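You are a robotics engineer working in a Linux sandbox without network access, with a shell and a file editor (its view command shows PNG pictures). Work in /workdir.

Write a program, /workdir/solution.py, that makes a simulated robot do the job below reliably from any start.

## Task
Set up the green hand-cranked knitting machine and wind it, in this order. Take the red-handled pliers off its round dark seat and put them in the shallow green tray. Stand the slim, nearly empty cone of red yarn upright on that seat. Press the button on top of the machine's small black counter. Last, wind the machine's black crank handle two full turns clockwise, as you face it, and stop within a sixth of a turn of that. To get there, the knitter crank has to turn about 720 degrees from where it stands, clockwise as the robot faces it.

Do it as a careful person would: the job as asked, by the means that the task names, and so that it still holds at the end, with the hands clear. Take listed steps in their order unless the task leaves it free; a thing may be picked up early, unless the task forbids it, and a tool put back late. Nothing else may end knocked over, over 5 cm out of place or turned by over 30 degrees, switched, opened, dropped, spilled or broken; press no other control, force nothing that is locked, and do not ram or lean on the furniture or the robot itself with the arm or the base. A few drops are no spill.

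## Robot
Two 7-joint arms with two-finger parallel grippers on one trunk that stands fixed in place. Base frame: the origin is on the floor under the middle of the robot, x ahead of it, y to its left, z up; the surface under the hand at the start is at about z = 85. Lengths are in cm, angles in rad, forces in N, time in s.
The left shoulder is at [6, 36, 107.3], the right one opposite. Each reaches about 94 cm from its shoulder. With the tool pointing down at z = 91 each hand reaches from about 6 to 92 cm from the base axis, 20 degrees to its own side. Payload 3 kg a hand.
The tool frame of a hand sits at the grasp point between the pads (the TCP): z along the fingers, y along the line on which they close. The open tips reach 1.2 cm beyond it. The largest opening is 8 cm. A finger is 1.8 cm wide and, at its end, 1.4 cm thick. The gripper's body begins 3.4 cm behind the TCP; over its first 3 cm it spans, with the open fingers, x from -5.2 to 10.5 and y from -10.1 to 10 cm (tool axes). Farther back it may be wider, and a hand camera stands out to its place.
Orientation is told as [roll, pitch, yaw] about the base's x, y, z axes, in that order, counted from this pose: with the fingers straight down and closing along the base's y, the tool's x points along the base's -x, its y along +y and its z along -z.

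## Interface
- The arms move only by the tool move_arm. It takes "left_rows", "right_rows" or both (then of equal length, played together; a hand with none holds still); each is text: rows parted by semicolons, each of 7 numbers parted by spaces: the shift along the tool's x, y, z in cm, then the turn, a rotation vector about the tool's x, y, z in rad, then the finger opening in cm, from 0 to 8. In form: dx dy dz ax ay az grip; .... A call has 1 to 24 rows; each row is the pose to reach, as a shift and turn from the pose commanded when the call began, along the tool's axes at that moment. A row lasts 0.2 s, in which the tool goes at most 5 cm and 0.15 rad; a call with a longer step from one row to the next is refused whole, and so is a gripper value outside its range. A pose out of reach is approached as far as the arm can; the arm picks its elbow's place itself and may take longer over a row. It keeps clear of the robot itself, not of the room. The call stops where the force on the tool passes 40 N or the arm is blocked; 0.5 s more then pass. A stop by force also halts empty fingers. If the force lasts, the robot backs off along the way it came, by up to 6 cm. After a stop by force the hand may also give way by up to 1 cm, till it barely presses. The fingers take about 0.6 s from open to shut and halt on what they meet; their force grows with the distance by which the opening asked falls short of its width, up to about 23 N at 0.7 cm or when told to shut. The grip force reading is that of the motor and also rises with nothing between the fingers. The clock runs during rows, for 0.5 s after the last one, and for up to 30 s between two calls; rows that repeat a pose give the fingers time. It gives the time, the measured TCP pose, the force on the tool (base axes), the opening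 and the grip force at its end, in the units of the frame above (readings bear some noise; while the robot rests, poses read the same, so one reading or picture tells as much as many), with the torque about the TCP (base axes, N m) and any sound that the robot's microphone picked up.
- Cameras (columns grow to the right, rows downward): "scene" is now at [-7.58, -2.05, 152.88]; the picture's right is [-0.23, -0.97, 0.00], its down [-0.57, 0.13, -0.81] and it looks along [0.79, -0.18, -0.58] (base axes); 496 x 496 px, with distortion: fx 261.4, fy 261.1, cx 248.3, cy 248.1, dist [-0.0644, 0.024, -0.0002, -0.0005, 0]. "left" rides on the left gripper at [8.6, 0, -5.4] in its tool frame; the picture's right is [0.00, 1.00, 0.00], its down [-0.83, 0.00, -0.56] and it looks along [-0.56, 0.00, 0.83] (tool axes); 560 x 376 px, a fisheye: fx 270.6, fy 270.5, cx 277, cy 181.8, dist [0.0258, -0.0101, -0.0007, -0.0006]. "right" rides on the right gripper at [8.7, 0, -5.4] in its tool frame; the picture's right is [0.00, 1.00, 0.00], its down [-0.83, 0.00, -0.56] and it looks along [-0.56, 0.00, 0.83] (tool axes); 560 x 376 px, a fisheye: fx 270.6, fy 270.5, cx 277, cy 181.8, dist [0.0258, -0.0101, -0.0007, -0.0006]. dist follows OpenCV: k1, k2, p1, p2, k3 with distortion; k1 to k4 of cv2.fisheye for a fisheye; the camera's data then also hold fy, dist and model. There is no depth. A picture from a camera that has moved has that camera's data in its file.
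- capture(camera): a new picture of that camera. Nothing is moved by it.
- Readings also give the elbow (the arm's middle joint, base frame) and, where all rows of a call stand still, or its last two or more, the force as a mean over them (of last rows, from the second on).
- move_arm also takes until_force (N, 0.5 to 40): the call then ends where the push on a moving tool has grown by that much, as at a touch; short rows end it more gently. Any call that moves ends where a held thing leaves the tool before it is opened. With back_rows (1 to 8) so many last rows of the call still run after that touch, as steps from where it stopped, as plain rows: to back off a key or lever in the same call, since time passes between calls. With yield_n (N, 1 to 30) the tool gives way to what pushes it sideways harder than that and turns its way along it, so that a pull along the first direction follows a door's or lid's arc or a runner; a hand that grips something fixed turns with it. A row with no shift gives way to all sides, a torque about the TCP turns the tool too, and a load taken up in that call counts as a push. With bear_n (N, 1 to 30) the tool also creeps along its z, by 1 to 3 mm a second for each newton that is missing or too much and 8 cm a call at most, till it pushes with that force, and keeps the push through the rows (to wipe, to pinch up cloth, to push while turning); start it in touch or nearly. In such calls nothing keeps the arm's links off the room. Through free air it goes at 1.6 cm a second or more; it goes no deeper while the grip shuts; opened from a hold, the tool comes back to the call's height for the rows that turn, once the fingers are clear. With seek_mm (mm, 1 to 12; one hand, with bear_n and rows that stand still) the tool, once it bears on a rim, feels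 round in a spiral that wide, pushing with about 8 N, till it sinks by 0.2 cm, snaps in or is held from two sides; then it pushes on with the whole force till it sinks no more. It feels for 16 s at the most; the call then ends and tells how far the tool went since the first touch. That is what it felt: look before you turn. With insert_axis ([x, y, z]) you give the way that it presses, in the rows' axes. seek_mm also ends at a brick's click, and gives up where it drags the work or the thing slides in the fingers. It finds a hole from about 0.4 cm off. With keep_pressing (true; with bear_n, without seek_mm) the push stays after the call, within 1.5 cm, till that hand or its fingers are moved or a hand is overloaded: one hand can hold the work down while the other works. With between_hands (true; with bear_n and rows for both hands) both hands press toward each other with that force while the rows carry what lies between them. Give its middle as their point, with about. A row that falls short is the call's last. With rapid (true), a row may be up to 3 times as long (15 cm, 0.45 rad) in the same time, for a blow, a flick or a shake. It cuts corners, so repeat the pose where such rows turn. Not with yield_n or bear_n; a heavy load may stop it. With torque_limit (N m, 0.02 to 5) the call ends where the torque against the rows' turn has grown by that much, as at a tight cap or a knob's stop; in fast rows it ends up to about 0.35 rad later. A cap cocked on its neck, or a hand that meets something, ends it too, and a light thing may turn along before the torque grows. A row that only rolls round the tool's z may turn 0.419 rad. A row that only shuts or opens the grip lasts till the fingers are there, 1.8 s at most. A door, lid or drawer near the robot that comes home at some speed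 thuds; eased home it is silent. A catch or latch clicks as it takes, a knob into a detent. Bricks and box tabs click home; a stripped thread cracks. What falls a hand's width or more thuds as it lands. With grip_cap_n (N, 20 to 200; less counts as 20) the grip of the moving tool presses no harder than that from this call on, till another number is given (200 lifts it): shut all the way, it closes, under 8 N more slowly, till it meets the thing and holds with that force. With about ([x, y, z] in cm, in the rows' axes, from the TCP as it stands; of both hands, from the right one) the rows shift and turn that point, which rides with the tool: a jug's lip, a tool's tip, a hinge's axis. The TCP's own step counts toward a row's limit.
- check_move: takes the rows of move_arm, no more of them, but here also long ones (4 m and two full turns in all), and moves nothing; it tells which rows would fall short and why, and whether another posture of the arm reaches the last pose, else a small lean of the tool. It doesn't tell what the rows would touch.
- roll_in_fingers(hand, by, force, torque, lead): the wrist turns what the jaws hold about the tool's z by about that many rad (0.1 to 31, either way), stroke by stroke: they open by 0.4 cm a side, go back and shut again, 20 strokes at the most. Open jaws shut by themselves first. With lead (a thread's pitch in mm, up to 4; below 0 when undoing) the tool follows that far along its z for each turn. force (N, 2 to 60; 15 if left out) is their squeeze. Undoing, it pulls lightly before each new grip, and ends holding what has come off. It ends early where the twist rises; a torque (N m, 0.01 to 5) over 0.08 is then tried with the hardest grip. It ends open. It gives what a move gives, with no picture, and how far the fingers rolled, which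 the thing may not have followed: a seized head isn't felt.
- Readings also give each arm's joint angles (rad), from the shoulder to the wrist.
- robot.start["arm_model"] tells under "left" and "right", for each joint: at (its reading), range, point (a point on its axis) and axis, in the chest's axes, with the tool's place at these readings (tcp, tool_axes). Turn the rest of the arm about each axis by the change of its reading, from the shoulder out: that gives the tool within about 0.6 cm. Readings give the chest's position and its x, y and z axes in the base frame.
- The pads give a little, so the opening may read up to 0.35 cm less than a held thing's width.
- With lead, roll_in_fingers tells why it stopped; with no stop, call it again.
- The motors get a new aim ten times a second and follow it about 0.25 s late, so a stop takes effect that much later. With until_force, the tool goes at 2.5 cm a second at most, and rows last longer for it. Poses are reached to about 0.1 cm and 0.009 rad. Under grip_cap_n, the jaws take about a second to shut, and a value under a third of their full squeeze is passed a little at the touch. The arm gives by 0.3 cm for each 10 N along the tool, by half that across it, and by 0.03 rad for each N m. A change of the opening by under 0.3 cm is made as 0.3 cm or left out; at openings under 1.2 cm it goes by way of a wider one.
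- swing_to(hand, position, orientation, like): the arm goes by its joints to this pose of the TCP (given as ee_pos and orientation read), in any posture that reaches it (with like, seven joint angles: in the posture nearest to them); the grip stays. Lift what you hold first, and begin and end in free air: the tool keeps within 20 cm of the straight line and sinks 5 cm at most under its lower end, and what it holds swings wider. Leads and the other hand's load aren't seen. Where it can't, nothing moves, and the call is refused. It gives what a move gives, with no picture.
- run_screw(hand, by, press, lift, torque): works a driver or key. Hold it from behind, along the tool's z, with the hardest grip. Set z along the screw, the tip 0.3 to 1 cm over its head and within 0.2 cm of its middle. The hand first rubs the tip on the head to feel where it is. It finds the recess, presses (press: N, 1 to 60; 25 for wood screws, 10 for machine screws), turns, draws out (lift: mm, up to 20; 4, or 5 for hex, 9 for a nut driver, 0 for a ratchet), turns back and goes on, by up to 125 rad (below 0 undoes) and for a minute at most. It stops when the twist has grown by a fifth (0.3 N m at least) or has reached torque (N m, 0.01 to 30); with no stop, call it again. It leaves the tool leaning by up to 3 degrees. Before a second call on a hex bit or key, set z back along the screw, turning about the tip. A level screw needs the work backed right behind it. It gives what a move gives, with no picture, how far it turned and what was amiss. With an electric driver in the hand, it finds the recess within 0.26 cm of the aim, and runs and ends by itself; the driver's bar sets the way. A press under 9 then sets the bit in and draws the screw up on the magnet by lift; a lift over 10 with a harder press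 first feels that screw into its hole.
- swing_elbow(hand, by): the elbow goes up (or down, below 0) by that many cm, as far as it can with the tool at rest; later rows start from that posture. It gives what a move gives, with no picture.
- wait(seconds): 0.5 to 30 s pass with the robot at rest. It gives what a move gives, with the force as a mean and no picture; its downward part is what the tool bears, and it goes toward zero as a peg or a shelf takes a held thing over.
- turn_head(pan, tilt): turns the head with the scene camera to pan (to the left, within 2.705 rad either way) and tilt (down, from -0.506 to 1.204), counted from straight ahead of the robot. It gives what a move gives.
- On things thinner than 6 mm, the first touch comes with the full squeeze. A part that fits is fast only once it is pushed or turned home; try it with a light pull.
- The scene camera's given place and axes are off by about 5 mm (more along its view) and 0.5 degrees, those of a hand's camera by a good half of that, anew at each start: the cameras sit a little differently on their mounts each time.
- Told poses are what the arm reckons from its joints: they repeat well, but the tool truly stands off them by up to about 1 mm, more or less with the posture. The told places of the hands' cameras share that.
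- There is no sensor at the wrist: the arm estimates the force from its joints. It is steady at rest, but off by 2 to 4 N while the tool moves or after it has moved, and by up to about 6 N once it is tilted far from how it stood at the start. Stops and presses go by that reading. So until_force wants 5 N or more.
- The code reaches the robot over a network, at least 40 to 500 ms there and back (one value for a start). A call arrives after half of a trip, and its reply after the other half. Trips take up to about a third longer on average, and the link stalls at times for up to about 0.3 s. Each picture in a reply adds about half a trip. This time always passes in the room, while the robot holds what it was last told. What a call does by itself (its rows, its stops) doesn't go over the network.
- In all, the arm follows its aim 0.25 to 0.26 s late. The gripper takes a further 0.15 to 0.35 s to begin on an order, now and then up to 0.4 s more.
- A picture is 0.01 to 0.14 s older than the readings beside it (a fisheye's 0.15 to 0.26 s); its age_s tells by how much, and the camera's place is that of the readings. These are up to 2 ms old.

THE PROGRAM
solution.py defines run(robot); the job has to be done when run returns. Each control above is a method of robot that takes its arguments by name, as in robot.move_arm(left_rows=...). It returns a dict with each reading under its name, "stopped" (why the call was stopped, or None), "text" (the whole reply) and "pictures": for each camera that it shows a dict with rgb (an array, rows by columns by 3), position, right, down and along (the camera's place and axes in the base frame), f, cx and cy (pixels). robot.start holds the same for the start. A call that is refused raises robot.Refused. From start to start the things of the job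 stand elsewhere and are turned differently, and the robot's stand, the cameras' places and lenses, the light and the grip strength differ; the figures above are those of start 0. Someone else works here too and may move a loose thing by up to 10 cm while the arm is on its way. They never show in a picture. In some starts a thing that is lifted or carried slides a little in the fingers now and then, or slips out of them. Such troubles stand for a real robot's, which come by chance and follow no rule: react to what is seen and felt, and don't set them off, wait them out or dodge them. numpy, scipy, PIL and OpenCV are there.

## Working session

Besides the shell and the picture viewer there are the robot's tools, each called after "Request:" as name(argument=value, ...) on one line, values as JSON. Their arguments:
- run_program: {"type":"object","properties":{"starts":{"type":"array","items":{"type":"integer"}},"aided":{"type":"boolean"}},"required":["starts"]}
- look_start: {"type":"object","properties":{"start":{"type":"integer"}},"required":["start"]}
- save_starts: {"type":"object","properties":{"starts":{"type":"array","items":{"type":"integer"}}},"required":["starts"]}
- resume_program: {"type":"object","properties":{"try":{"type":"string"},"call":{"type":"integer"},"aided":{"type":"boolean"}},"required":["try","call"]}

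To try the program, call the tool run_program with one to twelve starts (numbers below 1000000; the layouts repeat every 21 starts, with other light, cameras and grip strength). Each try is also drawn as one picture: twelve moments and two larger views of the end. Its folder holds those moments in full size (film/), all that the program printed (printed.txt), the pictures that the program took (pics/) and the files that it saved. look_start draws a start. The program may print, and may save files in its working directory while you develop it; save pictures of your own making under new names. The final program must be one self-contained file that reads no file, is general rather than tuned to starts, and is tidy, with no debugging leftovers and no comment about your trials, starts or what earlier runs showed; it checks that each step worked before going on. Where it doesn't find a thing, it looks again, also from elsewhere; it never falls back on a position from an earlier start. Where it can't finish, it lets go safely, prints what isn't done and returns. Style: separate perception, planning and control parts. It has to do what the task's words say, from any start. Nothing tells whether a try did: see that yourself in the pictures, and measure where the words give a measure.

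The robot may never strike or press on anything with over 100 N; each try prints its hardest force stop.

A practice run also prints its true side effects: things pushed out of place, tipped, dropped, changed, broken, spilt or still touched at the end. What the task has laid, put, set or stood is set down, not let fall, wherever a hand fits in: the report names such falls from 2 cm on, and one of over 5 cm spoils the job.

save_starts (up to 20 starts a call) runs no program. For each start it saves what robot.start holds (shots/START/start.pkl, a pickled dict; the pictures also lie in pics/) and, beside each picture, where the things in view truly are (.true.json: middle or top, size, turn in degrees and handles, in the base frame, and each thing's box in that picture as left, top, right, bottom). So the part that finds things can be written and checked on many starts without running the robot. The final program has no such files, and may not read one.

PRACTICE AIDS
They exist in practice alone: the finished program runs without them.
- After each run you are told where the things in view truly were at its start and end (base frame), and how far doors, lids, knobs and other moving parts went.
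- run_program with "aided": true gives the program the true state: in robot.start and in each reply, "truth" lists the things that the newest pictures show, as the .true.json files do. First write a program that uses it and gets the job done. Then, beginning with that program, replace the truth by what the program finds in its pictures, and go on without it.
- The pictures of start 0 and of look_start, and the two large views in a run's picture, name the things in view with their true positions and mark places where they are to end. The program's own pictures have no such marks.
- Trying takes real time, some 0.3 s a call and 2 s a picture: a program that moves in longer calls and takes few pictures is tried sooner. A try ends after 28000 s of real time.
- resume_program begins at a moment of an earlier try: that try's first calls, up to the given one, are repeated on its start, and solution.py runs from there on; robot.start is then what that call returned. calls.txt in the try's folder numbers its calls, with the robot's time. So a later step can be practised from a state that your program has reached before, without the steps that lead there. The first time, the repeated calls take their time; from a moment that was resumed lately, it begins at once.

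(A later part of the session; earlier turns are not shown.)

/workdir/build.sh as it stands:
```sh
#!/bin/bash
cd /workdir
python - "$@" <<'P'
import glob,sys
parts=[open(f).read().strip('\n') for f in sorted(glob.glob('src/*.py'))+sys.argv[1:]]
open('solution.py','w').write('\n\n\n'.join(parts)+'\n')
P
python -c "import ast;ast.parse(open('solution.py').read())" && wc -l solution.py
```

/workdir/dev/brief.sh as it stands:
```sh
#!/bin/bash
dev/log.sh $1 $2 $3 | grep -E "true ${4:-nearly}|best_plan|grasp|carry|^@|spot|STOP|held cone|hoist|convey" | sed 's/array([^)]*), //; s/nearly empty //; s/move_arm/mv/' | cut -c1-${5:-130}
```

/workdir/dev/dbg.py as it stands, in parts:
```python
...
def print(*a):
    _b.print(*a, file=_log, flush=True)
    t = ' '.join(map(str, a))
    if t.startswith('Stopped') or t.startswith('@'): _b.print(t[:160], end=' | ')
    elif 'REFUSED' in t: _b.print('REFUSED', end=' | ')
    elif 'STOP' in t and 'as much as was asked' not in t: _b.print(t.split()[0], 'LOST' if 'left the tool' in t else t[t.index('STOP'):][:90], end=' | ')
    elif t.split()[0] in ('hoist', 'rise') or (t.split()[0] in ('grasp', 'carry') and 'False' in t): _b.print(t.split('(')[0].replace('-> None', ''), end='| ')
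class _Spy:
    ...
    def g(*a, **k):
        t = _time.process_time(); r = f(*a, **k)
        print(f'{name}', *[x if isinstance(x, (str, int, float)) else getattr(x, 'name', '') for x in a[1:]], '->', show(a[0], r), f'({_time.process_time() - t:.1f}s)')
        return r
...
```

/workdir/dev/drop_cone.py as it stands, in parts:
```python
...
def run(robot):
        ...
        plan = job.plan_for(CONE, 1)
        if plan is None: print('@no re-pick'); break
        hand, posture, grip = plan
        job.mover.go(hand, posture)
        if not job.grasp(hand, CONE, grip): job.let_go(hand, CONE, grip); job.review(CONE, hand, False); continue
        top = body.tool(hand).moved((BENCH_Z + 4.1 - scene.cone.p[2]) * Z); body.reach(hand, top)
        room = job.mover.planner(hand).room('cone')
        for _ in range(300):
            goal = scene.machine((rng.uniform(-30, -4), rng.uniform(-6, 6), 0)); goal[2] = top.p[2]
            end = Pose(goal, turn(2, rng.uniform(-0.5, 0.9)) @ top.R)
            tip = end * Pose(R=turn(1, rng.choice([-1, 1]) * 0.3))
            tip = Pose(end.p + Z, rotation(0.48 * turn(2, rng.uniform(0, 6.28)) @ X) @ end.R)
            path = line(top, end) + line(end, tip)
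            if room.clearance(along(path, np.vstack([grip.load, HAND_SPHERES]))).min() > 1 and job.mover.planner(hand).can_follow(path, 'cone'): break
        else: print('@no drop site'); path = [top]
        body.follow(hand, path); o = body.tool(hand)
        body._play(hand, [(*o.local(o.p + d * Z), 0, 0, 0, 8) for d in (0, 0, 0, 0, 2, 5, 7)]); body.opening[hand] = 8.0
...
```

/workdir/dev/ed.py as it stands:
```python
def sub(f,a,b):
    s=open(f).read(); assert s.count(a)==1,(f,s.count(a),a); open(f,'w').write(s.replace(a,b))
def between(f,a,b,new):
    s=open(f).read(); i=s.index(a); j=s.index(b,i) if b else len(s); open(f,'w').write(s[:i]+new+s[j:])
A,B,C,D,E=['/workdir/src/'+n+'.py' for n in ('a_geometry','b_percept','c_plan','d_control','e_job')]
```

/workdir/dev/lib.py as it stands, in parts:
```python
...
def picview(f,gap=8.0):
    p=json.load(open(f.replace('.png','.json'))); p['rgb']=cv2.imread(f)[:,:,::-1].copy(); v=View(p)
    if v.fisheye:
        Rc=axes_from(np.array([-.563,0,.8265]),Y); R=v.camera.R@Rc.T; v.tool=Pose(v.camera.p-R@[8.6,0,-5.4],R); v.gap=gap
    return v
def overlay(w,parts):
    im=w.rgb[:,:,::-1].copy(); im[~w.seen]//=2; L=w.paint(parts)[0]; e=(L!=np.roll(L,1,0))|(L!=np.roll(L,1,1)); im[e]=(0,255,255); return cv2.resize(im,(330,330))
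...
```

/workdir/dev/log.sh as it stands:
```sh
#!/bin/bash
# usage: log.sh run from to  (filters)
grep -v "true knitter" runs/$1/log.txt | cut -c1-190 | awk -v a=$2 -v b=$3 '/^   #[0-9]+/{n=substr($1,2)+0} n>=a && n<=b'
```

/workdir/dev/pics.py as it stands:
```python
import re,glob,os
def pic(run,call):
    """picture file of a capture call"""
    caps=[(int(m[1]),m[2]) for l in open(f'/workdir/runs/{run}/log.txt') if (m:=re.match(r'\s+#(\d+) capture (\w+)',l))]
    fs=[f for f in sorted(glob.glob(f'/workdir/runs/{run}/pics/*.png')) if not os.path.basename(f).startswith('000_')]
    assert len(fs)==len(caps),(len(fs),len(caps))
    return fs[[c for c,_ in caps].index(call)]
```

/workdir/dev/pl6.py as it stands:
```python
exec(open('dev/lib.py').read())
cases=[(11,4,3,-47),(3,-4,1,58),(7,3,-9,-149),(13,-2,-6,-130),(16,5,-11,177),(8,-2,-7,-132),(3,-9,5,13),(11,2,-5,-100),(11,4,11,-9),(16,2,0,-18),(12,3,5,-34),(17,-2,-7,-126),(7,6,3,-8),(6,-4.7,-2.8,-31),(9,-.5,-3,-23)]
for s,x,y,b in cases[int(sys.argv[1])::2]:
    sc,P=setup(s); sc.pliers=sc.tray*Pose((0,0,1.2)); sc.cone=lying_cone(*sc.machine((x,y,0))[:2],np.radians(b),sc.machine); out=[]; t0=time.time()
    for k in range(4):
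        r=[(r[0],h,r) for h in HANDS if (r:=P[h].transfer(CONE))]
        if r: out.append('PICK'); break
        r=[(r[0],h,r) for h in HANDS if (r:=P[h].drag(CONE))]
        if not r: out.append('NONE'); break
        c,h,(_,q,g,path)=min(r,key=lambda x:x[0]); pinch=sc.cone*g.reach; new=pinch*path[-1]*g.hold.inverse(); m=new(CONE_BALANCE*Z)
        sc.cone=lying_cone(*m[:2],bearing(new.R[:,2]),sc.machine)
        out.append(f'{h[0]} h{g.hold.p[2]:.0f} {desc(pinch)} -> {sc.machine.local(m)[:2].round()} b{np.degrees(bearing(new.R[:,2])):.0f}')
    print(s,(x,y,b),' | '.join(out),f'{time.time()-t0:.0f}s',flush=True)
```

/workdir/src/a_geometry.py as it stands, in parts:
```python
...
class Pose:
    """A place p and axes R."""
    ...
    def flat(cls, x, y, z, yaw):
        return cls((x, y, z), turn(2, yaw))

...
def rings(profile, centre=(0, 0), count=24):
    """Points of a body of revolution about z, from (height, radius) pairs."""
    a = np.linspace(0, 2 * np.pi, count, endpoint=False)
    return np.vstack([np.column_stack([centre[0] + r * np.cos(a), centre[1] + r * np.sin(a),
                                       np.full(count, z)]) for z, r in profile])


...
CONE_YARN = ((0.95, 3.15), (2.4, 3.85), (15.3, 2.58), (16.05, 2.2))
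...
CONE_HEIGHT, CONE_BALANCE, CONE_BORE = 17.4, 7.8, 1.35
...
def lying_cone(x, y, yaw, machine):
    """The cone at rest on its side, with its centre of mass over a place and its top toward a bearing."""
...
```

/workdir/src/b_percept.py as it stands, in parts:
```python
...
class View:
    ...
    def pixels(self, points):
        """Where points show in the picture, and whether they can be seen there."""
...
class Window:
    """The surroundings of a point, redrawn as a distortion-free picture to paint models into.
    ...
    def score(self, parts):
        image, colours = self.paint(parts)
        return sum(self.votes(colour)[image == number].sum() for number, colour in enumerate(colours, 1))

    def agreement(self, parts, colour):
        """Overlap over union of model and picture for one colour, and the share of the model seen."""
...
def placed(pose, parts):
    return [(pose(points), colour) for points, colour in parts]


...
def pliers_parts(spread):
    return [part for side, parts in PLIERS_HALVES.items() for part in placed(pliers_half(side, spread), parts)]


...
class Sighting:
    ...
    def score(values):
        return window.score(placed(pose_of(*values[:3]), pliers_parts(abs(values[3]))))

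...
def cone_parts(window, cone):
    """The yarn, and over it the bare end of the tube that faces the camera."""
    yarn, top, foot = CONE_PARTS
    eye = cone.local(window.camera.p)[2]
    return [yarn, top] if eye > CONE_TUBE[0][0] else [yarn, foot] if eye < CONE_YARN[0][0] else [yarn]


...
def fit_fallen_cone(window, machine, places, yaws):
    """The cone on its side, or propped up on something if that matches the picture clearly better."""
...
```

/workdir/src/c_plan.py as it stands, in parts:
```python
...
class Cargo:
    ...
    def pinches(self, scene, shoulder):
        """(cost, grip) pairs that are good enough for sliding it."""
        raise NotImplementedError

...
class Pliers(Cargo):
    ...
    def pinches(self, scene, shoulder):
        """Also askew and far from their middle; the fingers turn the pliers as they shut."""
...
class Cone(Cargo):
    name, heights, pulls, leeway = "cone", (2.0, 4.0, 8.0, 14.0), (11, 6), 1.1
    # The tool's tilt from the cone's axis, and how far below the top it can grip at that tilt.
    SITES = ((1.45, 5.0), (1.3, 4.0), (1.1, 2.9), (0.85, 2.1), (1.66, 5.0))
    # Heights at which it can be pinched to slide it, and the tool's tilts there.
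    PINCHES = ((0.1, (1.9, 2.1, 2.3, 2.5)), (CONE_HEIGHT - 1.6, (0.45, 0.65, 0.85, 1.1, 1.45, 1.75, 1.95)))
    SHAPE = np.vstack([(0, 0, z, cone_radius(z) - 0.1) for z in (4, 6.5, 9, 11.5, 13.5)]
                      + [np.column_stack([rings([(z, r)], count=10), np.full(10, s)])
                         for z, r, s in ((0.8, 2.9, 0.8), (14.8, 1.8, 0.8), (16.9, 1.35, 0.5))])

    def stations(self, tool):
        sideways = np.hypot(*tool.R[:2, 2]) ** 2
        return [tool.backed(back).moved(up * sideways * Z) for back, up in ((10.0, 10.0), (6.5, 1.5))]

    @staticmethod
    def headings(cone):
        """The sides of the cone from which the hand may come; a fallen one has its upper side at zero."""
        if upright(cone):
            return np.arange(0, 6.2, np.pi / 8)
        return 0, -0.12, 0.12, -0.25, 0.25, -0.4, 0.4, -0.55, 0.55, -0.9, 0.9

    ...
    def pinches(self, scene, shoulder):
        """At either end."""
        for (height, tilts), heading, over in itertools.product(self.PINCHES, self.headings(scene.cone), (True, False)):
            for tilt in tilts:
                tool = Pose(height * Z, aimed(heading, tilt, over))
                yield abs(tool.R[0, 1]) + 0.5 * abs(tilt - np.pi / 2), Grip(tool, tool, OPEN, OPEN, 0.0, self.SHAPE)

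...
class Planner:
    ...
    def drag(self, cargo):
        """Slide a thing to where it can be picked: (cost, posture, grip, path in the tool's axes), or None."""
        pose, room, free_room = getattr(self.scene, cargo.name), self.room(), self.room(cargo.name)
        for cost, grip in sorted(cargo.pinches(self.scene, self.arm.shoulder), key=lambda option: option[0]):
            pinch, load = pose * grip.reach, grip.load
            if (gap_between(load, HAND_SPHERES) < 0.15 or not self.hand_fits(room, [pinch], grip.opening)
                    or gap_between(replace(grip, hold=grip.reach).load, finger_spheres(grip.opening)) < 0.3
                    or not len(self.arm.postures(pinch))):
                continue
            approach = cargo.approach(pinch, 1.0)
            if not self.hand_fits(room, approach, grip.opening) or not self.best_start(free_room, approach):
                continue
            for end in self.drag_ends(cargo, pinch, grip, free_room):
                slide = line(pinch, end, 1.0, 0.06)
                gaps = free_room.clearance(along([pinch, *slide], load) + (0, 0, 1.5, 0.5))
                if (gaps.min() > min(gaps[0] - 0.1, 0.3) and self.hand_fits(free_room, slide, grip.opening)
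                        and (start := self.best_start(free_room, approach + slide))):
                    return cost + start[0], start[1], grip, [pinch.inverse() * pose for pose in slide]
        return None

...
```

```bash
cd /workdir && dev/log.sh 015_start48 61 82 | grep -v swing_to | cut -c1-170; echo; dev/log.sh 015_start48 19 26 | cut -c1-170;  echo; dev/log.sh 014_start48 19 26 | cut -c1-170; echo; dev/log.sh 015_start51 21 26 | cut -c1-170
```

```text
   #61 capture left
      true nearly empty cone [70.1, -5.8, 89.5] -120.0 95
spot cone True mid [69.64 -5.93 89.74] tilt 96 to -31 
@drop 0 n61 at [-11.  -6.   4.] tilt 95 err [-0.5 -0.1  0.2]
best_plan  0 -> None (0.1s)
best_plan  0 -> ('right', array([ 0.62,  0.28,  0.07,  1.9 , -0.56,  0.89,  1.57]), ['grip [0.  0.  0.1] op 8.0 w 0.0', 'list']) (0.2s)
   #67 move_arm r n=1 t=107.3 p=[58.82, 0.62, 101.45] o=[0.002, -0.43, -0.541] F=[-2.2, 0.1, 0.5] gap=8.0/0.1
   #68 capture right
spot cone True mid [69.03 -5.63 89.74] tilt 96 to -31 
   #69 move_arm r n=3 t=108.8 p=[59.28, 0.14, 96.73] o=[0.002, -0.431, -0.541] F=[-0.9, 1.5, 1.1] gap=8.0/0.1
   #70 capture right
spot cone False None 
grasp right cone  -> False (0.5s)
   #71 move_arm r n=7 t=111.1 p=[55.72, 2.38, 107.59] o=[0.002, -0.43, -0.541] F=[-0.4, -0.3, 1.3] gap=8.0/0.1
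let_go right cone  -> None (0.0s)
   #72 capture right
spot cone True mid [69.43 -5.87 89.74] tilt 96 to -32 
best_plan  1 -> None (0.1s)
best_plan  1 -> ('right', array([ 1.17,  0.32, -0.52,  1.91, -0.34,  0.84,  1.45]), ['grip [0.  0.  0.1] op 8.0 w 0.0', 'list']) (0.2s)
   #74 move_arm r n=1 t=114.0 p=[58.61, 0.81, 101.4] o=[-0.004, -0.431, -0.548] F=[-1.6, -0.8, 0.7] gap=8.0/0.0
   #75 capture right
spot cone True mid [69.28 -5.72 89.74] tilt 96 to -32 
   #76 move_arm r n=3 t=115.3 p=[59.65, 0.15, 96.78] o=[-0.002, -0.431, -0.548] F=[-1.2, 1.0, 0.8] gap=8.0/0.1
   #77 capture right
spot cone False None 
grasp right cone  -> False (0.3s)
   #78 move_arm r n=7 t=117.6 p=[56.09, 2.4, 107.61] o=[-0.002, -0.431, -0.548] F=[-2.6, -0.8, -0.5] gap=8.0/0.0
let_go right cone  -> None (0.0s)
   #79 capture right
spot cone True mid [69.28 -5.87 89.74] tilt 96 to -32 
best_plan  2 -> None (0.1s)
best_plan  2 -> ('right', array([ 1.19,  0.31, -0.53,  1.92, -0.34,  0.84,  1.45]), ['grip [0.  0.  0.1] op 8.0 w 0.0', 'list']) (0.2s)
   #81 move_arm r n=1 t=119.8 p=[58.45, 0.75, 101.41] o=[-0.002, -0.431, -0.557] F=[-0.8, 1.5, 0.0] gap=8.0/0.1
   #82 capture right
spot cone True mid [69.42 -5.88 89.74] tilt 96 to -34 

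   #19 move_arm l n=4 t=30.1 p=[79.28, -0.5, 92.68] o=[0.007, -0.204, -1.306] F=[-0.8, -2.8, 0.8] gap=8.0/0.1
   #20 capture left
spot pliers True [79.47 -1.48 87.9 ] rpy [  0.   0. 105.] spread 0.04
   #21 move_arm l n=12 t=33.2 p=[79.37, -1.16, 88.58] o=[-0.005, -0.209, -1.302] F=[0.1, -1.7, -1.1] gap=8.0/0.2
   #22 move_arm l n=2 t=35.0 p=[79.38, -1.17, 88.58] o=[-0.005, -0.209, -1.302] F=[0.9, -1.6, -1.3] gap=4.88/40.2
grasp left pliers  -> True (0.1s)
   #23 move_arm l n=7 t=37.1 p=[79.3, -1.14, 97.61] o=[-0.007, -0.208, -1.302] F=[-0.4, -3.5, -2.7] gap=4.88/41.0
   #24 move_arm l n=20 t=38.7 p=[75.36, 4.46, 97.61] o=[-0.002, -0.211, -1.445] F=[0.3, -1.8, -0.1] gap=0.0/31.3 STOP stopped in row 4 (left hand): the held thing left th
carry left pliers  -> False (0.2s)
   #25 move_arm l n=6 t=40.5 p=[75.21, 5.73, 109.53] o=[-0.002, -0.211, -1.443] F=[0.2, -3.6, -1.2] gap=0.0/31.8
   #26 move_arm l n=2 t=42.0 p=[75.21, 5.73, 109.5] o=[-0.002, -0.211, -1.443] F=[0.1, -3.5, -1.0] gap=7.98/0.0
let_go left pliers  -> None (0.0s)

   #19 move_arm l n=5 t=29.2 p=[79.17, -0.38, 92.56] o=[0.002, -0.206, -1.304] F=[-1.4, -2.3, -1.1] gap=8.0/0.1
   #20 capture left
spot pliers True [79.58 -1.4  87.9 ] rpy [  0.   0. 105.] spread 0.02
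   #21 move_arm l n=12 t=32.2 p=[79.5, -1.07, 88.63] o=[-0.002, -0.213, -1.304] F=[0.2, -3.0, -2.2] gap=8.0/0.2
   #22 move_arm l n=2 t=34.1 p=[79.45, -1.08, 88.55] o=[-0.002, -0.213, -1.304] F=[0.3, -2.5, -1.7] gap=4.86/40.8
grasp left pliers  -> True (0.1s)
   #23 move_arm l n=4 t=35.5 p=[79.48, -1.08, 93.65] o=[-0.002, -0.211, -1.304] F=[-1.0, -2.0, -3.9] gap=4.86/40.6
   #24 move_arm l n=20 t=40.1 p=[47.39, 17.32, 93.75] o=[0.0, -0.211, -2.072] F=[0.8, -2.4, -3.4] gap=4.86/40.8
   #25 capture left
      true pliers [48.0, 16.8, 93.1] 61.0 1
tray_unmoved  -> True (0.0s)
   #26 move_arm l n=7 t=43.2 p=[47.33, 17.23, 87.74] o=[0.0, -0.211, -2.073] F=[0.9, -3.8, -1.6] gap=4.86/40.7

   #21 capture left
spot pliers True [78.8   4.76 87.9 ] rpy [   0.    0. -110.] spread 0.01
   #22 move_arm l n=13 t=30.6 p=[78.7, 4.58, 88.82] o=[0.065, -0.004, -1.909] F=[-1.1, -1.0, 3.0] gap=8.01/0.0
   #23 move_arm l n=2 t=32.5 p=[78.69, 4.55, 88.8] o=[0.072, -0.002, -1.911] F=[-0.3, 0.3, 2.8] gap=4.81/28.8
grasp left pliers  -> True (0.1s)
   #24 move_arm l n=4 t=34.3 p=[78.73, 4.55, 93.95] o=[0.072, -0.002, -1.911] F=[-2.0, 0.5, 0.2] gap=1.34/0.0 STOP stopped in row 4 (left hand): the held thing left the t
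carry left pliers  -> False (0.4s)
   #25 wait l n=1 t=35.5 p=[78.73, 4.55, 93.95] o=[0.072, -0.002, -1.911] F=[-2.0, 0.5, 0.3] gap=0.0/21.9
   #26 move_arm l n=4 t=36.8 p=[78.69, 4.47, 103.94] o=[0.07, -0.002, -1.911] F=[-0.4, 0.5, 0.7] gap=0.0/21.9
rise left 10 -> None (0.0s)
```

```bash
cd /workdir && python - <<'P'
exec(open('dev/lib.py').read()); exec(open('dev/pics.py').read())
m=Pose((81,0,85)); g=lying_cone(69.4,-5.5,np.radians(-31),m); ims=[]
for c in (68,70,77):
    v=picview(pic('015_start48',c)); w=Window(v,g(CONE_BALANCE*Z),13)
    f=fit_fallen_cone(w,m,[g(CONE_BALANCE*Z)],[np.radians(-31)])
    print(c,f(8.7*Z),np.degrees(np.arccos(f.R[2,2])),w.agreement(placed(f,cone_parts(w,f)),'yarn'),v.pixels(f(rings(CONE_YARN)))[1].mean())
    ims.append(np.hstack([cv2.resize(v.rgb[:,:,::-1],(491,330)),overlay(w,placed(f,cone_parts(w,f)))]))
cv2.imwrite('/tmp/b.png',np.vstack(ims[:2]))
P
```

```text
68 [69.18 -5.75 89.74] 95.71059313749964 (np.float64(0.8654367878459034), np.float64(1.0)) 1.0
70 [68.62 -5.49 89.74] 95.71059313749964 (np.float64(0.6670092497430626), np.float64(1.0)) 1.0
77 [68.71 -5.35 89.74] 95.71059313749964 (np.float64(0.6398809523809523), np.float64(1.0)) 1.0
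```

View /tmp/b.png

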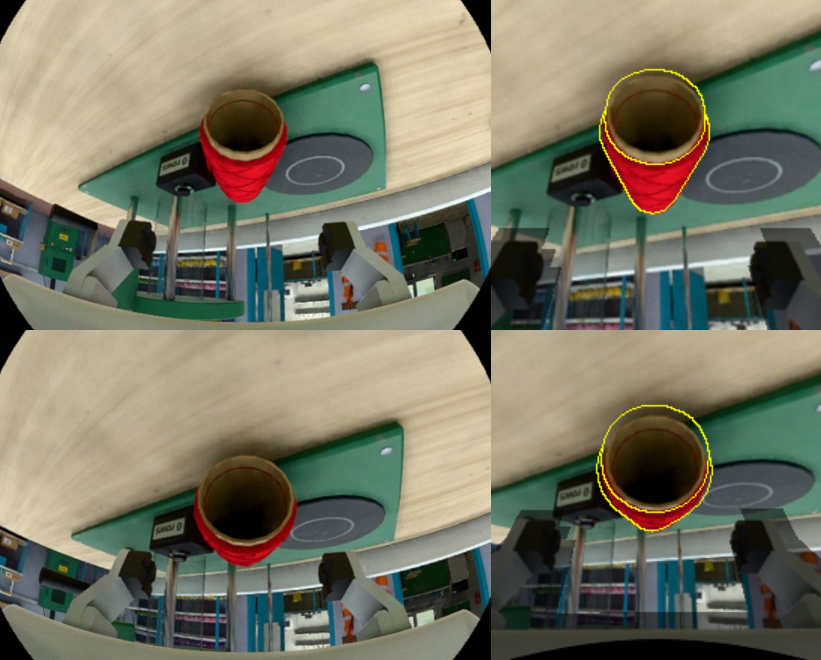

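```bash
cd /workdir && python - <<'P'
exec(open('dev/ed.py').read())
sub(C,'''    # Heights at which it can be pinched to slide it, and the tool's tilts there.
    PINCHES = ((0.1, (1.9, 2.1, 2.3, 2.5)), (CONE_HEIGHT - 1.6, (0.45, 0.65, 0.85, 1.1, 1.45, 1.75, 1.95)))
''','''    # Where it can be pinched to slide it: height, the tool's tilts, whether the camera is toward its top.
    PINCHES = ((0.1, (1.9, 2.1, 2.3, 2.5), True), (15.8, (0.45, 0.65, 0.85, 1.1, 1.45), False),
               (15.8, (1.1, 1.45, 1.75, 1.95), True))
''')
sub(C,'''        for (height, tilts), heading, over in itertools.product(self.PINCHES, self.headings(scene.cone), (True, False)):
            for tilt in tilts:
''','''        for height, tilts, over in self.PINCHES:
            for tilt, heading in itertools.product(tilts, self.headings(scene.cone)):
''')
sub(C,'''        for cost, grip in sorted(cargo.pinches(self.scene, self.arm.shoulder), key=lambda option: option[0]):
''','''        pinches = cargo.pinches(self.scene, self.arm.shoulder)
        for cost, grip in sorted(pinches, key=lambda option: option[0] + self.variety * self.random.random()):
''')
P
sed -i 's/rng.uniform(-30, -4), rng.uniform(-6, 6)/rng.uniform(-14, 0), rng.uniform(-3, 6)/' dev/drop_cone.py
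(python dev/pl6.py 0 > /tmp/p6a.txt 2>&1 &); python dev/pl6.py 1 > /tmp/p6b.txt 2>&1; sleep 3; cat /tmp/p6?.txt | cut -c1-110; ./build.sh dev/dbg.py dev/drop_cone.py
```

```text
11 (4, 3, -47) l h0 tilt 25 hd -47 side 0 -> [-10.   7.] b-87 | PICK 1s
7 (3, -9, -149) NONE 0s
16 (5, -11, 177) NONE 0s
3 (-9, 5, 13) l h0 tilt 29 hd 13 side 0 -> [-22.   5.] b53 | PICK 1s
11 (4, 11, -9) l h0 tilt 26 hd -9 side 0 -> [-10.   6.] b-49 | PICK 1s
12 (3, 5, -34) r h0 tilt 25 hd -20 side -7 -> [-12.   1.] b-74 | PICK 1s
7 (6, 3, -8) r h0 tilt 25 hd -8 side 0 -> [-6.  3.] b-28 | PICK 1s
9 (-0.5, -3, -23) l h0 tilt 25 hd -23 side 0 -> [-10.   7.] b17 | PICK 1s
3 (-4, 1, 58) l h0 tilt 19 hd 13 side 14 -> [-20.  -1.] b98 | PICK 1s
13 (-2, -6, -130) l h0 tilt 19 hd -85 side -14 -> [1. 5.] b-130 | PICK 1s
8 (-2, -7, -132) NONE 0s
11 (2, -5, -100) PICK 1s
16 (2, 0, -18) r h0 tilt 25 hd -18 side 0 -> [-10.   2.] b-58 | PICK 1s
17 (-2, -7, -126) l h0 tilt 19 hd -81 side -14 -> [-0.  5.] b-146 | PICK 1s
6 (-4.7, -2.8, -31) l h0 tilt 25 hd -31 side 0 -> [-13.   8.] b9 | PICK 1s
2090 solution.py
```

Request:
run_program(starts=[48,45,58,61], aided=true)

```text
start 48: the program ran to its end; ended at 253 s after 188 calls; force stops 0; side effects: none; picture: runs/016_start48/film.png
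truly, at the start (base frame, cm): pliers middle [79.7, -1.1, 87.9], turned 105.0 degrees; passed sample tray top [46.3, 16.1, 85.4], turned 88.0 degrees; nearly empty cone middle [60.8, -6.8, 93.7], turned 94.0 degrees; knitter supply seat top [81.0, 0.0, 87.1], turned -90.0 degrees; knitter zero button middle [69.0, -13.5, 91.6], slid to -0.0 (shut 0.0, open 0.4); knitter crank middle [62.8, -27.0, 99.0], turned to 0.0 degrees (shut 0.0, open 360.0); wax ring middle [39.0, -24.8, 85.8], turned 90.0 degrees; passed sample tray middle [46.3, 16.1, 86.7], turned 88.0 degrees; knitter cam ring middle [82.0, -27.2, 110.3], turned to 0.0 degrees (shut 0.0, open 360.0); hand winder platter middle [68.0, 50.5, 98.7], turned to 0.0 degrees (shut 0.0, open 360.0)
truly, at the end (base frame, cm): pliers middle [48.3, 16.6, 86.2], turned 62.0 degrees; passed sample tray top [46.5, 16.0, 85.4], turned 88.0 degrees; nearly empty cone middle [81.1, -0.2, 95.8], turned -168.0 degrees; knitter supply seat top [81.0, 0.0, 87.1], turned -90.0 degrees; knitter zero button middle [69.0, -13.5, 91.6], slid to -0.0 (shut 0.0, open 0.4); knitter crank middle [62.8, -27.0, 99.0], turned to 0.0 degrees (shut 0.0, open 360.0); hand winder crank middle [56.7, 50.5, 90.2], turned to 0.0 degrees (shut 0.0, open 360.0); hand winder platter middle [68.0, 50.5, 98.7], turned to 0.0 degrees (shut 0.0, open 360.0)
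truly, parts that move: knitter zero button slides from 0 (shut) to 4 (open) mm: -0 at the start, -0 to -0 on the way, -0 at the end; knitter crank turns from 0 (shut) to 360 (open) degrees: 0 at the start, 0 to 0 on the way, 0 at the end; knitter cam ring turns from 0 (shut) to 360 (open) degrees: 0 at the start, 0 to 0 on the way, 0 at the end; hand winder platter turns from 0 (shut) to 360 (open) degrees: 0 at the start, 0 to 0 on the way, 0 at the end; hand winder crank turns from 0 (shut) to 360 (open) degrees: 0 at the start, 0 to 0 on the way, 0 at the end; guides drawer slides from 0 (shut) to 360 (open) mm: 0 at the start, 0 to 0 on the way, 0 at the end
#23 LOST | carry left pliers  -> False | rise left 4  | @drop 0 n64 at [-4.  3. 11.] tilt 0 err [-0.   0.4  0. ] | @ok up83 [ 0.   0.3 10.8] t0 | rise left 4  | @drop 1 n98 at [-3. -2.  5.] tilt 95 err [0.1 0.6 0.2] | @ok ly83 [ 0.8 -0.1 10.8] t0 | rise left 4  | @drop 2 n147 at [-26.  -2.   3.] tilt 95 err [ 0.5 -0.3  0.2] | @ok ly83 [ 0.4 -0.2 10.8] t0 |

start 45: the program ran to its end; ended at 294 s after 180 calls; force stops 0; side effects: none; picture: runs/016_start45/film.png
truly, at the start (base frame, cm): pliers middle [96.8, 25.1, 87.9], turned 90.0 degrees; passed sample tray top [73.0, 48.8, 85.4], turned -179.0 degrees; nearly empty cone middle [63.8, 3.4, 93.7], turned 28.0 degrees; knitter supply seat top [96.0, 25.0, 87.1], turned -90.0 degrees; knitter zero button middle [84.0, 11.5, 91.6], slid to -0.0 (shut 0.0, open 0.4); knitter crank middle [77.8, -2.0, 99.0], turned to 0.0 degrees (shut 0.0, open 360.0); passed sample tray middle [73.0, 48.8, 86.7], turned -179.0 degrees; wax ring middle [54.0, 3.5, 85.8], turned 90.0 degrees
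truly, at the end (base frame, cm): pliers middle [73.4, 49.8, 86.2], turned -177.0 degrees; passed sample tray top [73.0, 48.8, 85.4], turned -179.0 degrees; nearly empty cone middle [85.9, 27.5, 95.7], turned 41.0 degrees; knitter supply seat top [96.0, 25.0, 87.1], turned -90.0 degrees; knitter zero button middle [84.0, 11.5, 91.6], slid to -0.0 (shut 0.0, open 0.4); knitter crank middle [77.8, -2.0, 99.0], turned to 0.0 degrees (shut 0.0, open 360.0)
truly, parts that move: knitter zero button slides from 0 (shut) to 4 (open) mm: -0 at the start, -0 to -0 on the way, -0 at the end; knitter crank turns from 0 (shut) to 360 (open) degrees: 0 at the start, 0 to 0 on the way, 0 at the end; guides drawer slides from 0 (shut) to 360 (open) mm: 0 at the start, 0 to 0 on the way, 0 at the end; knitter cam ring turns from 0 (shut) to 360 (open) degrees: 0 at the start, 0 to 0 on the way, 0 at the end; hand winder crank turns from 0 (shut) to 360 (open) degrees: 0 at the start, 0 to 0 on the way, 0 at the end; hand winder platter turns from 0 (shut) to 360 (open) degrees: 0 at the start, 0 to 0 on the way, 0 at the end
grasp left pliers  -> False | grasp left pliers  -> False | rise left 4  | @drop 0 n97 at [-9.  2. 11.] tilt 13 err [ 0.   0.3 -0.5] | grasp left cone  -> False | grasp left cone  -> False | grasp left cone  -> False | grasp left cone  -> False | grasp left cone  -> False | grasp left cone  -> False | grasp left cone  -> False | grasp left cone  -> False | @FAIL up83 ly83 up83 ly83 up83 ly95 up74 ly95 the cone could not be put in place |

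start 58: the program ran to its end; ended at 343 s after 217 calls; force stops 0; side effects: none; picture: runs/016_start58/film.png
truly, at the start (base frame, cm): pliers middle [86.8, -4.9, 87.9], turned 90.0 degrees; passed sample tray top [53.7, 26.3, 85.4], turned 96.0 degrees; nearly empty cone middle [56.7, -13.9, 93.7], turned 72.0 degrees; knitter supply seat top [86.0, -5.0, 87.1], turned -90.0 degrees; knitter zero button middle [74.0, -18.5, 91.6], slid to -0.0 (shut 0.0, open 0.4); knitter crank middle [67.8, -32.0, 99.0], turned to 0.0 degrees (shut 0.0, open 360.0); hand winder crank middle [61.7, 45.5, 90.2], turned to 0.0 degrees (shut 0.0, open 360.0); knitter cam ring middle [87.0, -32.2, 110.3], turned to 0.0 degrees (shut 0.0, open 360.0); yarn cone middle [49.0, 87.0, 93.7], turned -99.0 degrees; hand winder platter middle [73.0, 45.5, 98.7], turned to 0.0 degrees (shut 0.0, open 360.0); wax ring middle [44.0, -6.4, 85.8], turned 90.0 degrees
truly, at the end (base frame, cm): pliers middle [52.7, 26.2, 86.2], turned -83.0 degrees; passed sample tray top [53.7, 26.3, 85.4], turned 96.0 degrees; nearly empty cone middle [86.8, -4.0, 95.8], turned 70.0 degrees; knitter supply seat top [86.0, -5.0, 87.1], turned -90.0 degrees; knitter zero button middle [74.0, -18.5, 91.6], slid to -0.0 (shut 0.0, open 0.4); knitter crank middle [67.8, -32.0, 99.0], turned to 0.0 degrees (shut 0.0, open 360.0)
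truly, parts that move: knitter zero button slides from 0 (shut) to 4 (open) mm: -0 at the start, -0 to -0 on the way, -0 at the end; knitter crank turns from 0 (shut) to 360 (open) degrees: 0 at the start, 0 to 0 on the way, 0 at the end; hand winder crank turns from 0 (shut) to 360 (open) degrees: 0 at the start, 0 to 0 on the way, 0 at the end; knitter cam ring turns from 0 (shut) to 360 (open) degrees: 0 at the start, 0 to 0 on the way, 0 at the end; hand winder platter turns from 0 (shut) to 360 (open) degrees: 0 at the start, 0 to 0 on the way, 0 at the end; guides drawer slides from 0 (shut) to 360 (open) mm: 0 at the start, 0 to 0 on the way, 0 at the end
rise left 4  | @drop 0 n71 at [-30.   1.   3.] tilt 95 err [-0.2 -0.   0.2] | @ok ly83 [ 0.4 -0.1 10.8] t0 | rise right 4  | @drop 1 n135 at [-36.  -9.   3.] tilt 95 err [-0.2  0.7  0.2] | @ok ly83 [ 0.4 -0.1 10.8] t0 | rise left 4  | @drop 2 n191 at [-12.  -3.  10.] tilt 7 err [ 0.2  0.1 -0.3] | @ok up83 [ 0.6  1.2 10.8] t0 |

start 61: the program ran to its end; ended at 317 s after 175 calls; force stops 0; side effects: none; picture: runs/016_start61/film.png
truly, at the start (base frame, cm): pliers middle [78.0, -14.9, 87.9], turned -171.0 degrees; passed sample tray top [35.1, 15.7, 85.4], turned -105.0 degrees; nearly empty cone middle [42.0, -44.2, 93.7], turned -175.0 degrees; knitter supply seat top [76.0, -15.0, 87.1], turned -90.0 degrees; knitter zero button middle [64.0, -28.5, 91.6], slid to -0.0 (shut 0.0, open 0.4); knitter crank middle [57.8, -42.0, 99.0], turned to 0.0 degrees (shut 0.0, open 360.0); wax ring middle [39.0, -32.0, 85.8], turned 90.0 degrees; knitter cam ring middle [77.0, -42.1, 110.3], turned to 0.0 degrees (shut 0.0, open 360.0)
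truly, at the end (base frame, cm): pliers middle [32.9, 15.7, 86.2], turned -131.0 degrees; passed sample tray top [35.0, 15.8, 85.4], turned -105.0 degrees; nearly empty cone middle [76.6, -14.7, 95.8], turned 90.0 degrees; knitter supply seat top [76.0, -15.0, 87.1], turned -90.0 degrees; knitter zero button middle [64.0, -28.5, 91.6], slid to -0.0 (shut 0.0, open 0.4); knitter crank middle [57.8, -42.0, 99.0], turned to 0.0 degrees (shut 0.0, open 360.0); yarn cone middle [39.0, 77.0, 93.7], turned -99.0 degrees; hand winder platter middle [63.0, 35.5, 98.7], turned to 0.0 degrees (shut 0.0, open 360.0); hand winder crank middle [51.7, 35.5, 90.2], turned to 0.0 degrees (shut 0.0, open 360.0)
truly, parts that move: knitter zero button slides from 0 (shut) to 4 (open) mm: -0 at the start, -0 to -0 on the way, -0 at the end; knitter crank turns from 0 (shut) to 360 (open) degrees: 0 at the start, 0 to 0 on the way, 0 at the end; knitter cam ring turns from 0 (shut) to 360 (open) degrees: 0 at the start, 0 to 0 on the way, 0 at the end; hand winder platter turns from 0 (shut) to 360 (open) degrees: 0 at the start, 0 to 0 on the way, 0 at the end; hand winder crank turns from 0 (shut) to 360 (open) degrees: 0 at the start, 0 to 0 on the way, 0 at the end; guides drawer slides from 0 (shut) to 360 (open) mm: 0 at the start, 0 to 0 on the way, 0 at the end
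rise left 4  | @drop 0 n61 at [ 1. 26.  3.] tilt 95 err [0.2 0.3 0.2] | @ok ly95 [ 0.7 -0.2 10.8] t0 | rise left 4  | @drop 1 n101 at [-23.  23.   3.] tilt 95 err [-0.3  0.4  0.2] | @ok ly83 [ 0.4  0.1 10.8] t0 | rise left 4  | @drop 2 n145 at [ 5. 29.  3.] tilt 95 err [-0.9  0.3  0.2] | @ok ly95 [ 0.8  0.1 10.8] t0 |
```

```bash
cd /workdir && dev/brief.sh 016_start45 95 140 | head -40; echo; dev/brief.sh 016_start45 0 70 pliers 150 | head -50
```

```text
spot cone True mid [85.94 27.79 95.2 ] tilt 0 to 0 
@drop 0 n97 at [-9.  2. 11.] tilt 13 err [ 0.   0.3 -0.5]
best_plan  0 -> ('left', ['grip [ 0.   0.  12.4] op 8.0 w 5.7']) (0.4s)
spot cone True mid [85.48 26.02 94.16] tilt 58 to -123 
grasp left cone  -> False (0.2s)
spot cone True mid [85.65 25.89 93.36] tilt 66 to -123 
best_plan  1 -> ('left', ['grip [-0.25 -0.31 12.45] op 8.0 w 5.7']) (0.6s)
spot cone True mid [86.58 27.54 92.43] tilt 75 to -162 
grasp left cone  -> False (0.2s)
spot cone False None 
spot cone False None 
spot cone False None 
spot cone True mid [87.14 27.55 95.2 ] tilt 0 to 0 
best_plan  2 -> ('left', ['grip [ 0.   0.  12.4] op 8.0 w 5.7']) (0.5s)
spot cone False None 
grasp left cone  -> False (0.2s)
spot cone True mid [85.35 25.46 93.85] tilt 61 to -122 
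best_plan  3 -> ('left', ['grip [-0.37 -0.15 12.45] op 8.0 w 5.7']) (0.7s)
spot cone False None 
grasp left cone  -> False (0.2s)
spot cone False None 
spot cone False None 
spot cone True mid [87.34 27.54 95.2 ] tilt 0 to 0 
best_plan  4 -> ('left', ['grip [ 0.   0.  12.4] op 8.0 w 5.7']) (0.5s)

      true pliers [96.8, 25.1, 87.9] 90.0 1
spot cone True mid [63.44  2.71 93.7 ] tilt 0 to 0 
spot tray True [73.02 47.84 85.  ] rpy [0. 0. 3.] 
spot cone True mid [64.05  3.42 93.7 ] tilt 0 to 0 
spot tray True [73.02 49.02 85.  ] rpy [0. 0. 2.] 
spot pliers True [95.64 25.08 87.9 ] rpy [ 0.  0. 90.] spread 0.01
best_plan  0 -> None (0.7s)
best_plan  0 -> ('left', ['grip [6.41 0.02 0.99] op 8.0 w 0.0', 'list']) (2.9s)
spot pliers True [95.69 25.03 87.9 ] rpy [ 0.  0. 90.] spread 0.01
spot pliers True [95.59 25.23 87.9 ] rpy [ 0.  0. 90.] spread 0.01
grasp left pliers  -> False (0.1s)
      true pliers [104.1, 26.2, 87.9] 161.0 5
spot pliers True [103.83  25.52  87.9 ] rpy [  0.   0. 162.] spread 0.01
best_plan  1 -> None (0.8s)
best_plan  1 -> ('left', ['grip [6.44 0.05 1.23] op 8.0 w 0.0', 'list']) (3.5s)
spot pliers True [103.36  25.58  87.9 ] rpy [  0.   0. 161.] spread 0.01
spot pliers True [103.18  25.57  87.9 ] rpy [  0.   0. 161.] spread 0.01
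grasp left pliers  -> True (0.1s)
      true pliers [97.3, 29.2, 87.9] -180.0 1
spot pliers True [97.07 28.34 87.9 ] rpy [   0.    0. -180.] spread 0.02
best_plan  2 -> None (0.8s)
best_plan  2 -> ('left', ['grip [6.08 0.   0.71] op 8.0 w 0.0', 'list']) (2.9s)
spot pliers True [97.89 28.61 87.9 ] rpy [   0.    0. -179.] spread 0.03
spot pliers True [98.54 28.61 87.9 ] rpy [   0.    0. -179.] spread 0.05
grasp left pliers  -> False (0.1s)
spot pliers True [97.72 28.56 87.9 ] rpy [   0.    0. -180.] spread 0.02
best_plan  3 -> None (0.7s)
best_plan  3 -> ('left', ['grip [6.2  0.   0.75] op 8.0 w 0.0', 'list']) (2.9s)
spot pliers True [97.12 28.31 87.9 ] rpy [   0.    0. -180.] spread 0.01
spot pliers True [97.12 28.31 87.9 ] rpy [   0.    0. -180.] spread 0.02
grasp left pliers  -> True (0.1s)
      true pliers [90.9, 26.3, 87.9] -179.0 1
spot pliers True [90.7  25.55 87.9 ] rpy [   0.    0. -179.] spread 0.01
best_plan  4 -> ('left', ['grip [0.55 0.   0.76] op 8.0 w 4.9']) (0.8s)
spot pliers True [90.63 25.51 87.9 ] rpy [   0.    0. -179.] spread 0.01
spot pliers True [90.45 25.48 87.9 ] rpy [   0.    0. -179.] spread 0.02
grasp left pliers  -> True (0.1s)
      true pliers [73.4, 49.8, 93.1] -177.0 1
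```

```bash
cd /workdir && dev/log.sh 016_start45 15 48 | grep -v swing_to | cut -c1-200 | sed 's/stopped in row/row/'
```

```text
   #15 capture left
refine_machine  -> (True, '[95.4  25.05 85.  ] rpy [0. 0. 0.]') (0.0s)
spot pliers True [95.64 25.08 87.9 ] rpy [ 0.  0. 90.] spread 0.01
best_plan  0 -> None (0.7s)
best_plan  0 -> ('left', array([-0.17,  0.92,  0.21,  1.1 ,  0.71,  0.68,  1.75]), ['grip [6.41 0.02 0.99] op 8.0 w 0.0', 'list']) (2.9s)
   #18 move_arm l n=1 t=34.5 p=[92.11, 34.4, 98.98] o=[-0.078, 0.827, 2.274] F=[1.2, -1.6, 0.6] gap=8.0/0.1
   #19 capture left
spot pliers True [95.69 25.03 87.9 ] rpy [ 0.  0. 90.] spread 0.01
   #20 move_arm l n=4 t=36.3 p=[94.23, 32.31, 92.31] o=[-0.079, 0.815, 2.273] F=[0.6, -0.8, -0.8] gap=8.0/0.1
   #21 capture left
spot pliers True [95.59 25.23 87.9 ] rpy [ 0.  0. 90.] spread 0.01
   #22 move_arm l n=11 t=39.3 p=[95.21, 31.48, 88.91] o=[-0.073, 0.819, 2.281] F=[-0.3, -0.6, 0.5] gap=8.0/0.1
   #23 move_arm l n=2 t=41.1 p=[95.19, 31.48, 88.88] o=[-0.072, 0.818, 2.281] F=[-0.4, -1.2, 0.1] gap=0.0/17.7
grasp left pliers  -> False (0.1s)
   #24 move_arm l n=6 t=43.0 p=[92.01, 34.46, 98.87] o=[-0.07, 0.819, 2.283] F=[0.6, -1.5, 0.5] gap=0.0/18.1
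   #25 move_arm l n=2 t=44.6 p=[92.0, 34.44, 98.92] o=[-0.07, 0.819, 2.281] F=[0.2, -1.3, 0.0] gap=8.0/0.1
let_go left pliers  -> None (0.0s)
   #26 capture left
      true pliers [104.1, 26.2, 87.9] 161.0 5
spot pliers True [103.83  25.52  87.9 ] rpy [  0.   0. 162.] spread 0.01
best_plan  1 -> None (0.8s)
best_plan  1 -> ('left', array([-0.22,  0.95,  0.39,  1.27, -0.42,  0.1 , -3.23]), ['grip [6.44 0.05 1.23] op 8.0 w 0.0', 'list']) (3.5s)
   #29 move_arm l n=1 t=58.4 p=[93.05, 28.55, 98.91] o=[-0.162, 0.883, 2.702] F=[0.4, 0.0, 1.2] gap=8.0/0.0
   #30 capture left
spot pliers True [103.36  25.58  87.9 ] rpy [  0.   0. 161.] spread 0.01
   #31 move_arm l n=4 t=60.1 p=[95.79, 28.07, 92.42] o=[-0.173, 0.88, 2.674] F=[-0.3, -0.3, 1.1] gap=8.0/0.1
   #32 capture left
spot pliers True [103.18  25.57  87.9 ] rpy [  0.   0. 161.] spread 0.01
   #33 move_arm l n=11 t=63.1 p=[97.05, 27.63, 89.07] o=[-0.16, 0.883, 2.683] F=[-0.5, 0.1, 1.4] gap=8.0/0.0
   #34 move_arm l n=2 t=64.8 p=[97.11, 27.67, 89.12] o=[-0.162, 0.883, 2.682] F=[-0.5, -0.5, 1.3] gap=2.5/22.9
grasp left pliers  -> True (0.1s)
   #35 move_arm l n=7 t=67.5 p=[90.17, 28.42, 89.09] o=[-0.159, 0.889, 3.037] F=[0.1, 0.6, 1.0] gap=2.5/23.6
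   #36 move_arm l n=2 t=69.0 p=[90.18, 28.39, 89.09] o=[-0.159, 0.889, 3.028] F=[0.2, -0.4, 1.4] gap=6.19/0.0
   #37 move_arm l n=6 t=71.5 p=[85.58, 27.96, 98.76] o=[-0.159, 0.889, 3.028] F=[-0.6, -0.5, -0.1] gap=6.19/0.1
   #38 move_arm l n=2 t=72.9 p=[85.57, 27.97, 98.79] o=[-0.159, 0.889, 3.028] F=[-0.1, -0.4, 0.0] gap=7.98/0.1
let_go left pliers  -> None (0.0s)
   #39 capture left
      true pliers [97.3, 29.2, 87.9] -180.0 1
spot pliers True [97.07 28.34 87.9 ] rpy [   0.    0. -180.] spread 0.02
best_plan  2 -> None (0.8s)
best_plan  2 -> ('left', array([ 0.16,  0.97, -0.12,  0.82,  0.09,  1.09,  0.07]), ['grip [6.08 0.   0.71] op 8.0 w 0.0', 'list']) (2.9s)
   #42 move_arm l n=1 t=82.8 p=[89.43, 28.3, 100.29] o=[0.0, -0.256, 0.0] F=[0.2, -0.7, 1.3] gap=7.98/0.1
   #43 capture left
spot pliers True [97.89 28.61 87.9 ] rpy [   0.    0. -179.] spread 0.03
   #44 move_arm l n=4 t=85.4 p=[91.28, 28.57, 92.61] o=[0.002, -0.262, 0.009] F=[1.1, -0.9, 0.1] gap=7.98/0.0
   #45 capture left
spot pliers True [98.54 28.61 87.9 ] rpy [   0.    0. -179.] spread 0.05
   #46 move_arm l n=12 t=87.0 p=[91.44, 28.58, 91.29] o=[0.0, -0.264, 0.009] F=[0.4, -1.1, 0.9] gap=7.98/0.0
grasp left pliers  -> False (0.1s)
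   #47 move_arm l n=6 t=89.0 p=[89.85, 28.54, 103.07] o=[0.002, -0.262, 0.009] F=[-0.5, -0.5, 0.0] gap=7.98/0.1
let_go left pliers  -> None (0.0s)
   #48 capture left
spot pliers True [97.72 28.56 87.9 ] rpy [   0.    0. -180.] spread 0.02
best_plan  3 -> None (0.7s)
best_plan  3 -> ('left', array([ 0.16,  0.79, -0.09,  1.21,  0.03,  0.71, -3.05]), ['grip [6.2  0.   0.75] op 8.0 w 0.0', 'list']) (2.9s)
```

```bash
cd /workdir && python - <<'P'
exec(open('dev/lib.py').read()); exec(open('dev/pics.py').read())
ims=[]
for c,x,y in ((39,97.07,28.34),(43,97.89,28.61),(45,98.54,28.61)):
    v=picview(pic('016_start45',c)); g=Pose.flat(x,y,87.9,np.pi); w=Window(v,g(-X),12,size=320)
    t=Pose.flat(97.2,28.45,87.9,np.pi)
    print(c,w.agreement(placed(g,pliers_parts(.03)),'red'),w.score(placed(g,pliers_parts(.03))),w.score(placed(t,pliers_parts(.03))))
    ims.append(np.hstack([cv2.resize(v.rgb[:,:,::-1],(491,330)),overlay(w,placed(g,pliers_parts(.03))),overlay(w,placed(t,pliers_parts(.03)))]))
cv2.imwrite('/tmp/b.png',np.vstack(ims[1:]))
P
```

```text
39 (np.float64(0.8696933962264151), np.float64(1.0)) 5175.544 4868.505
43 (np.float64(0.8616198616198616), np.float64(1.0)) 4151.8677 3334.9844
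45 (np.float64(0.7361918604651163), np.float64(1.0)) 2095.1235 762.353
```

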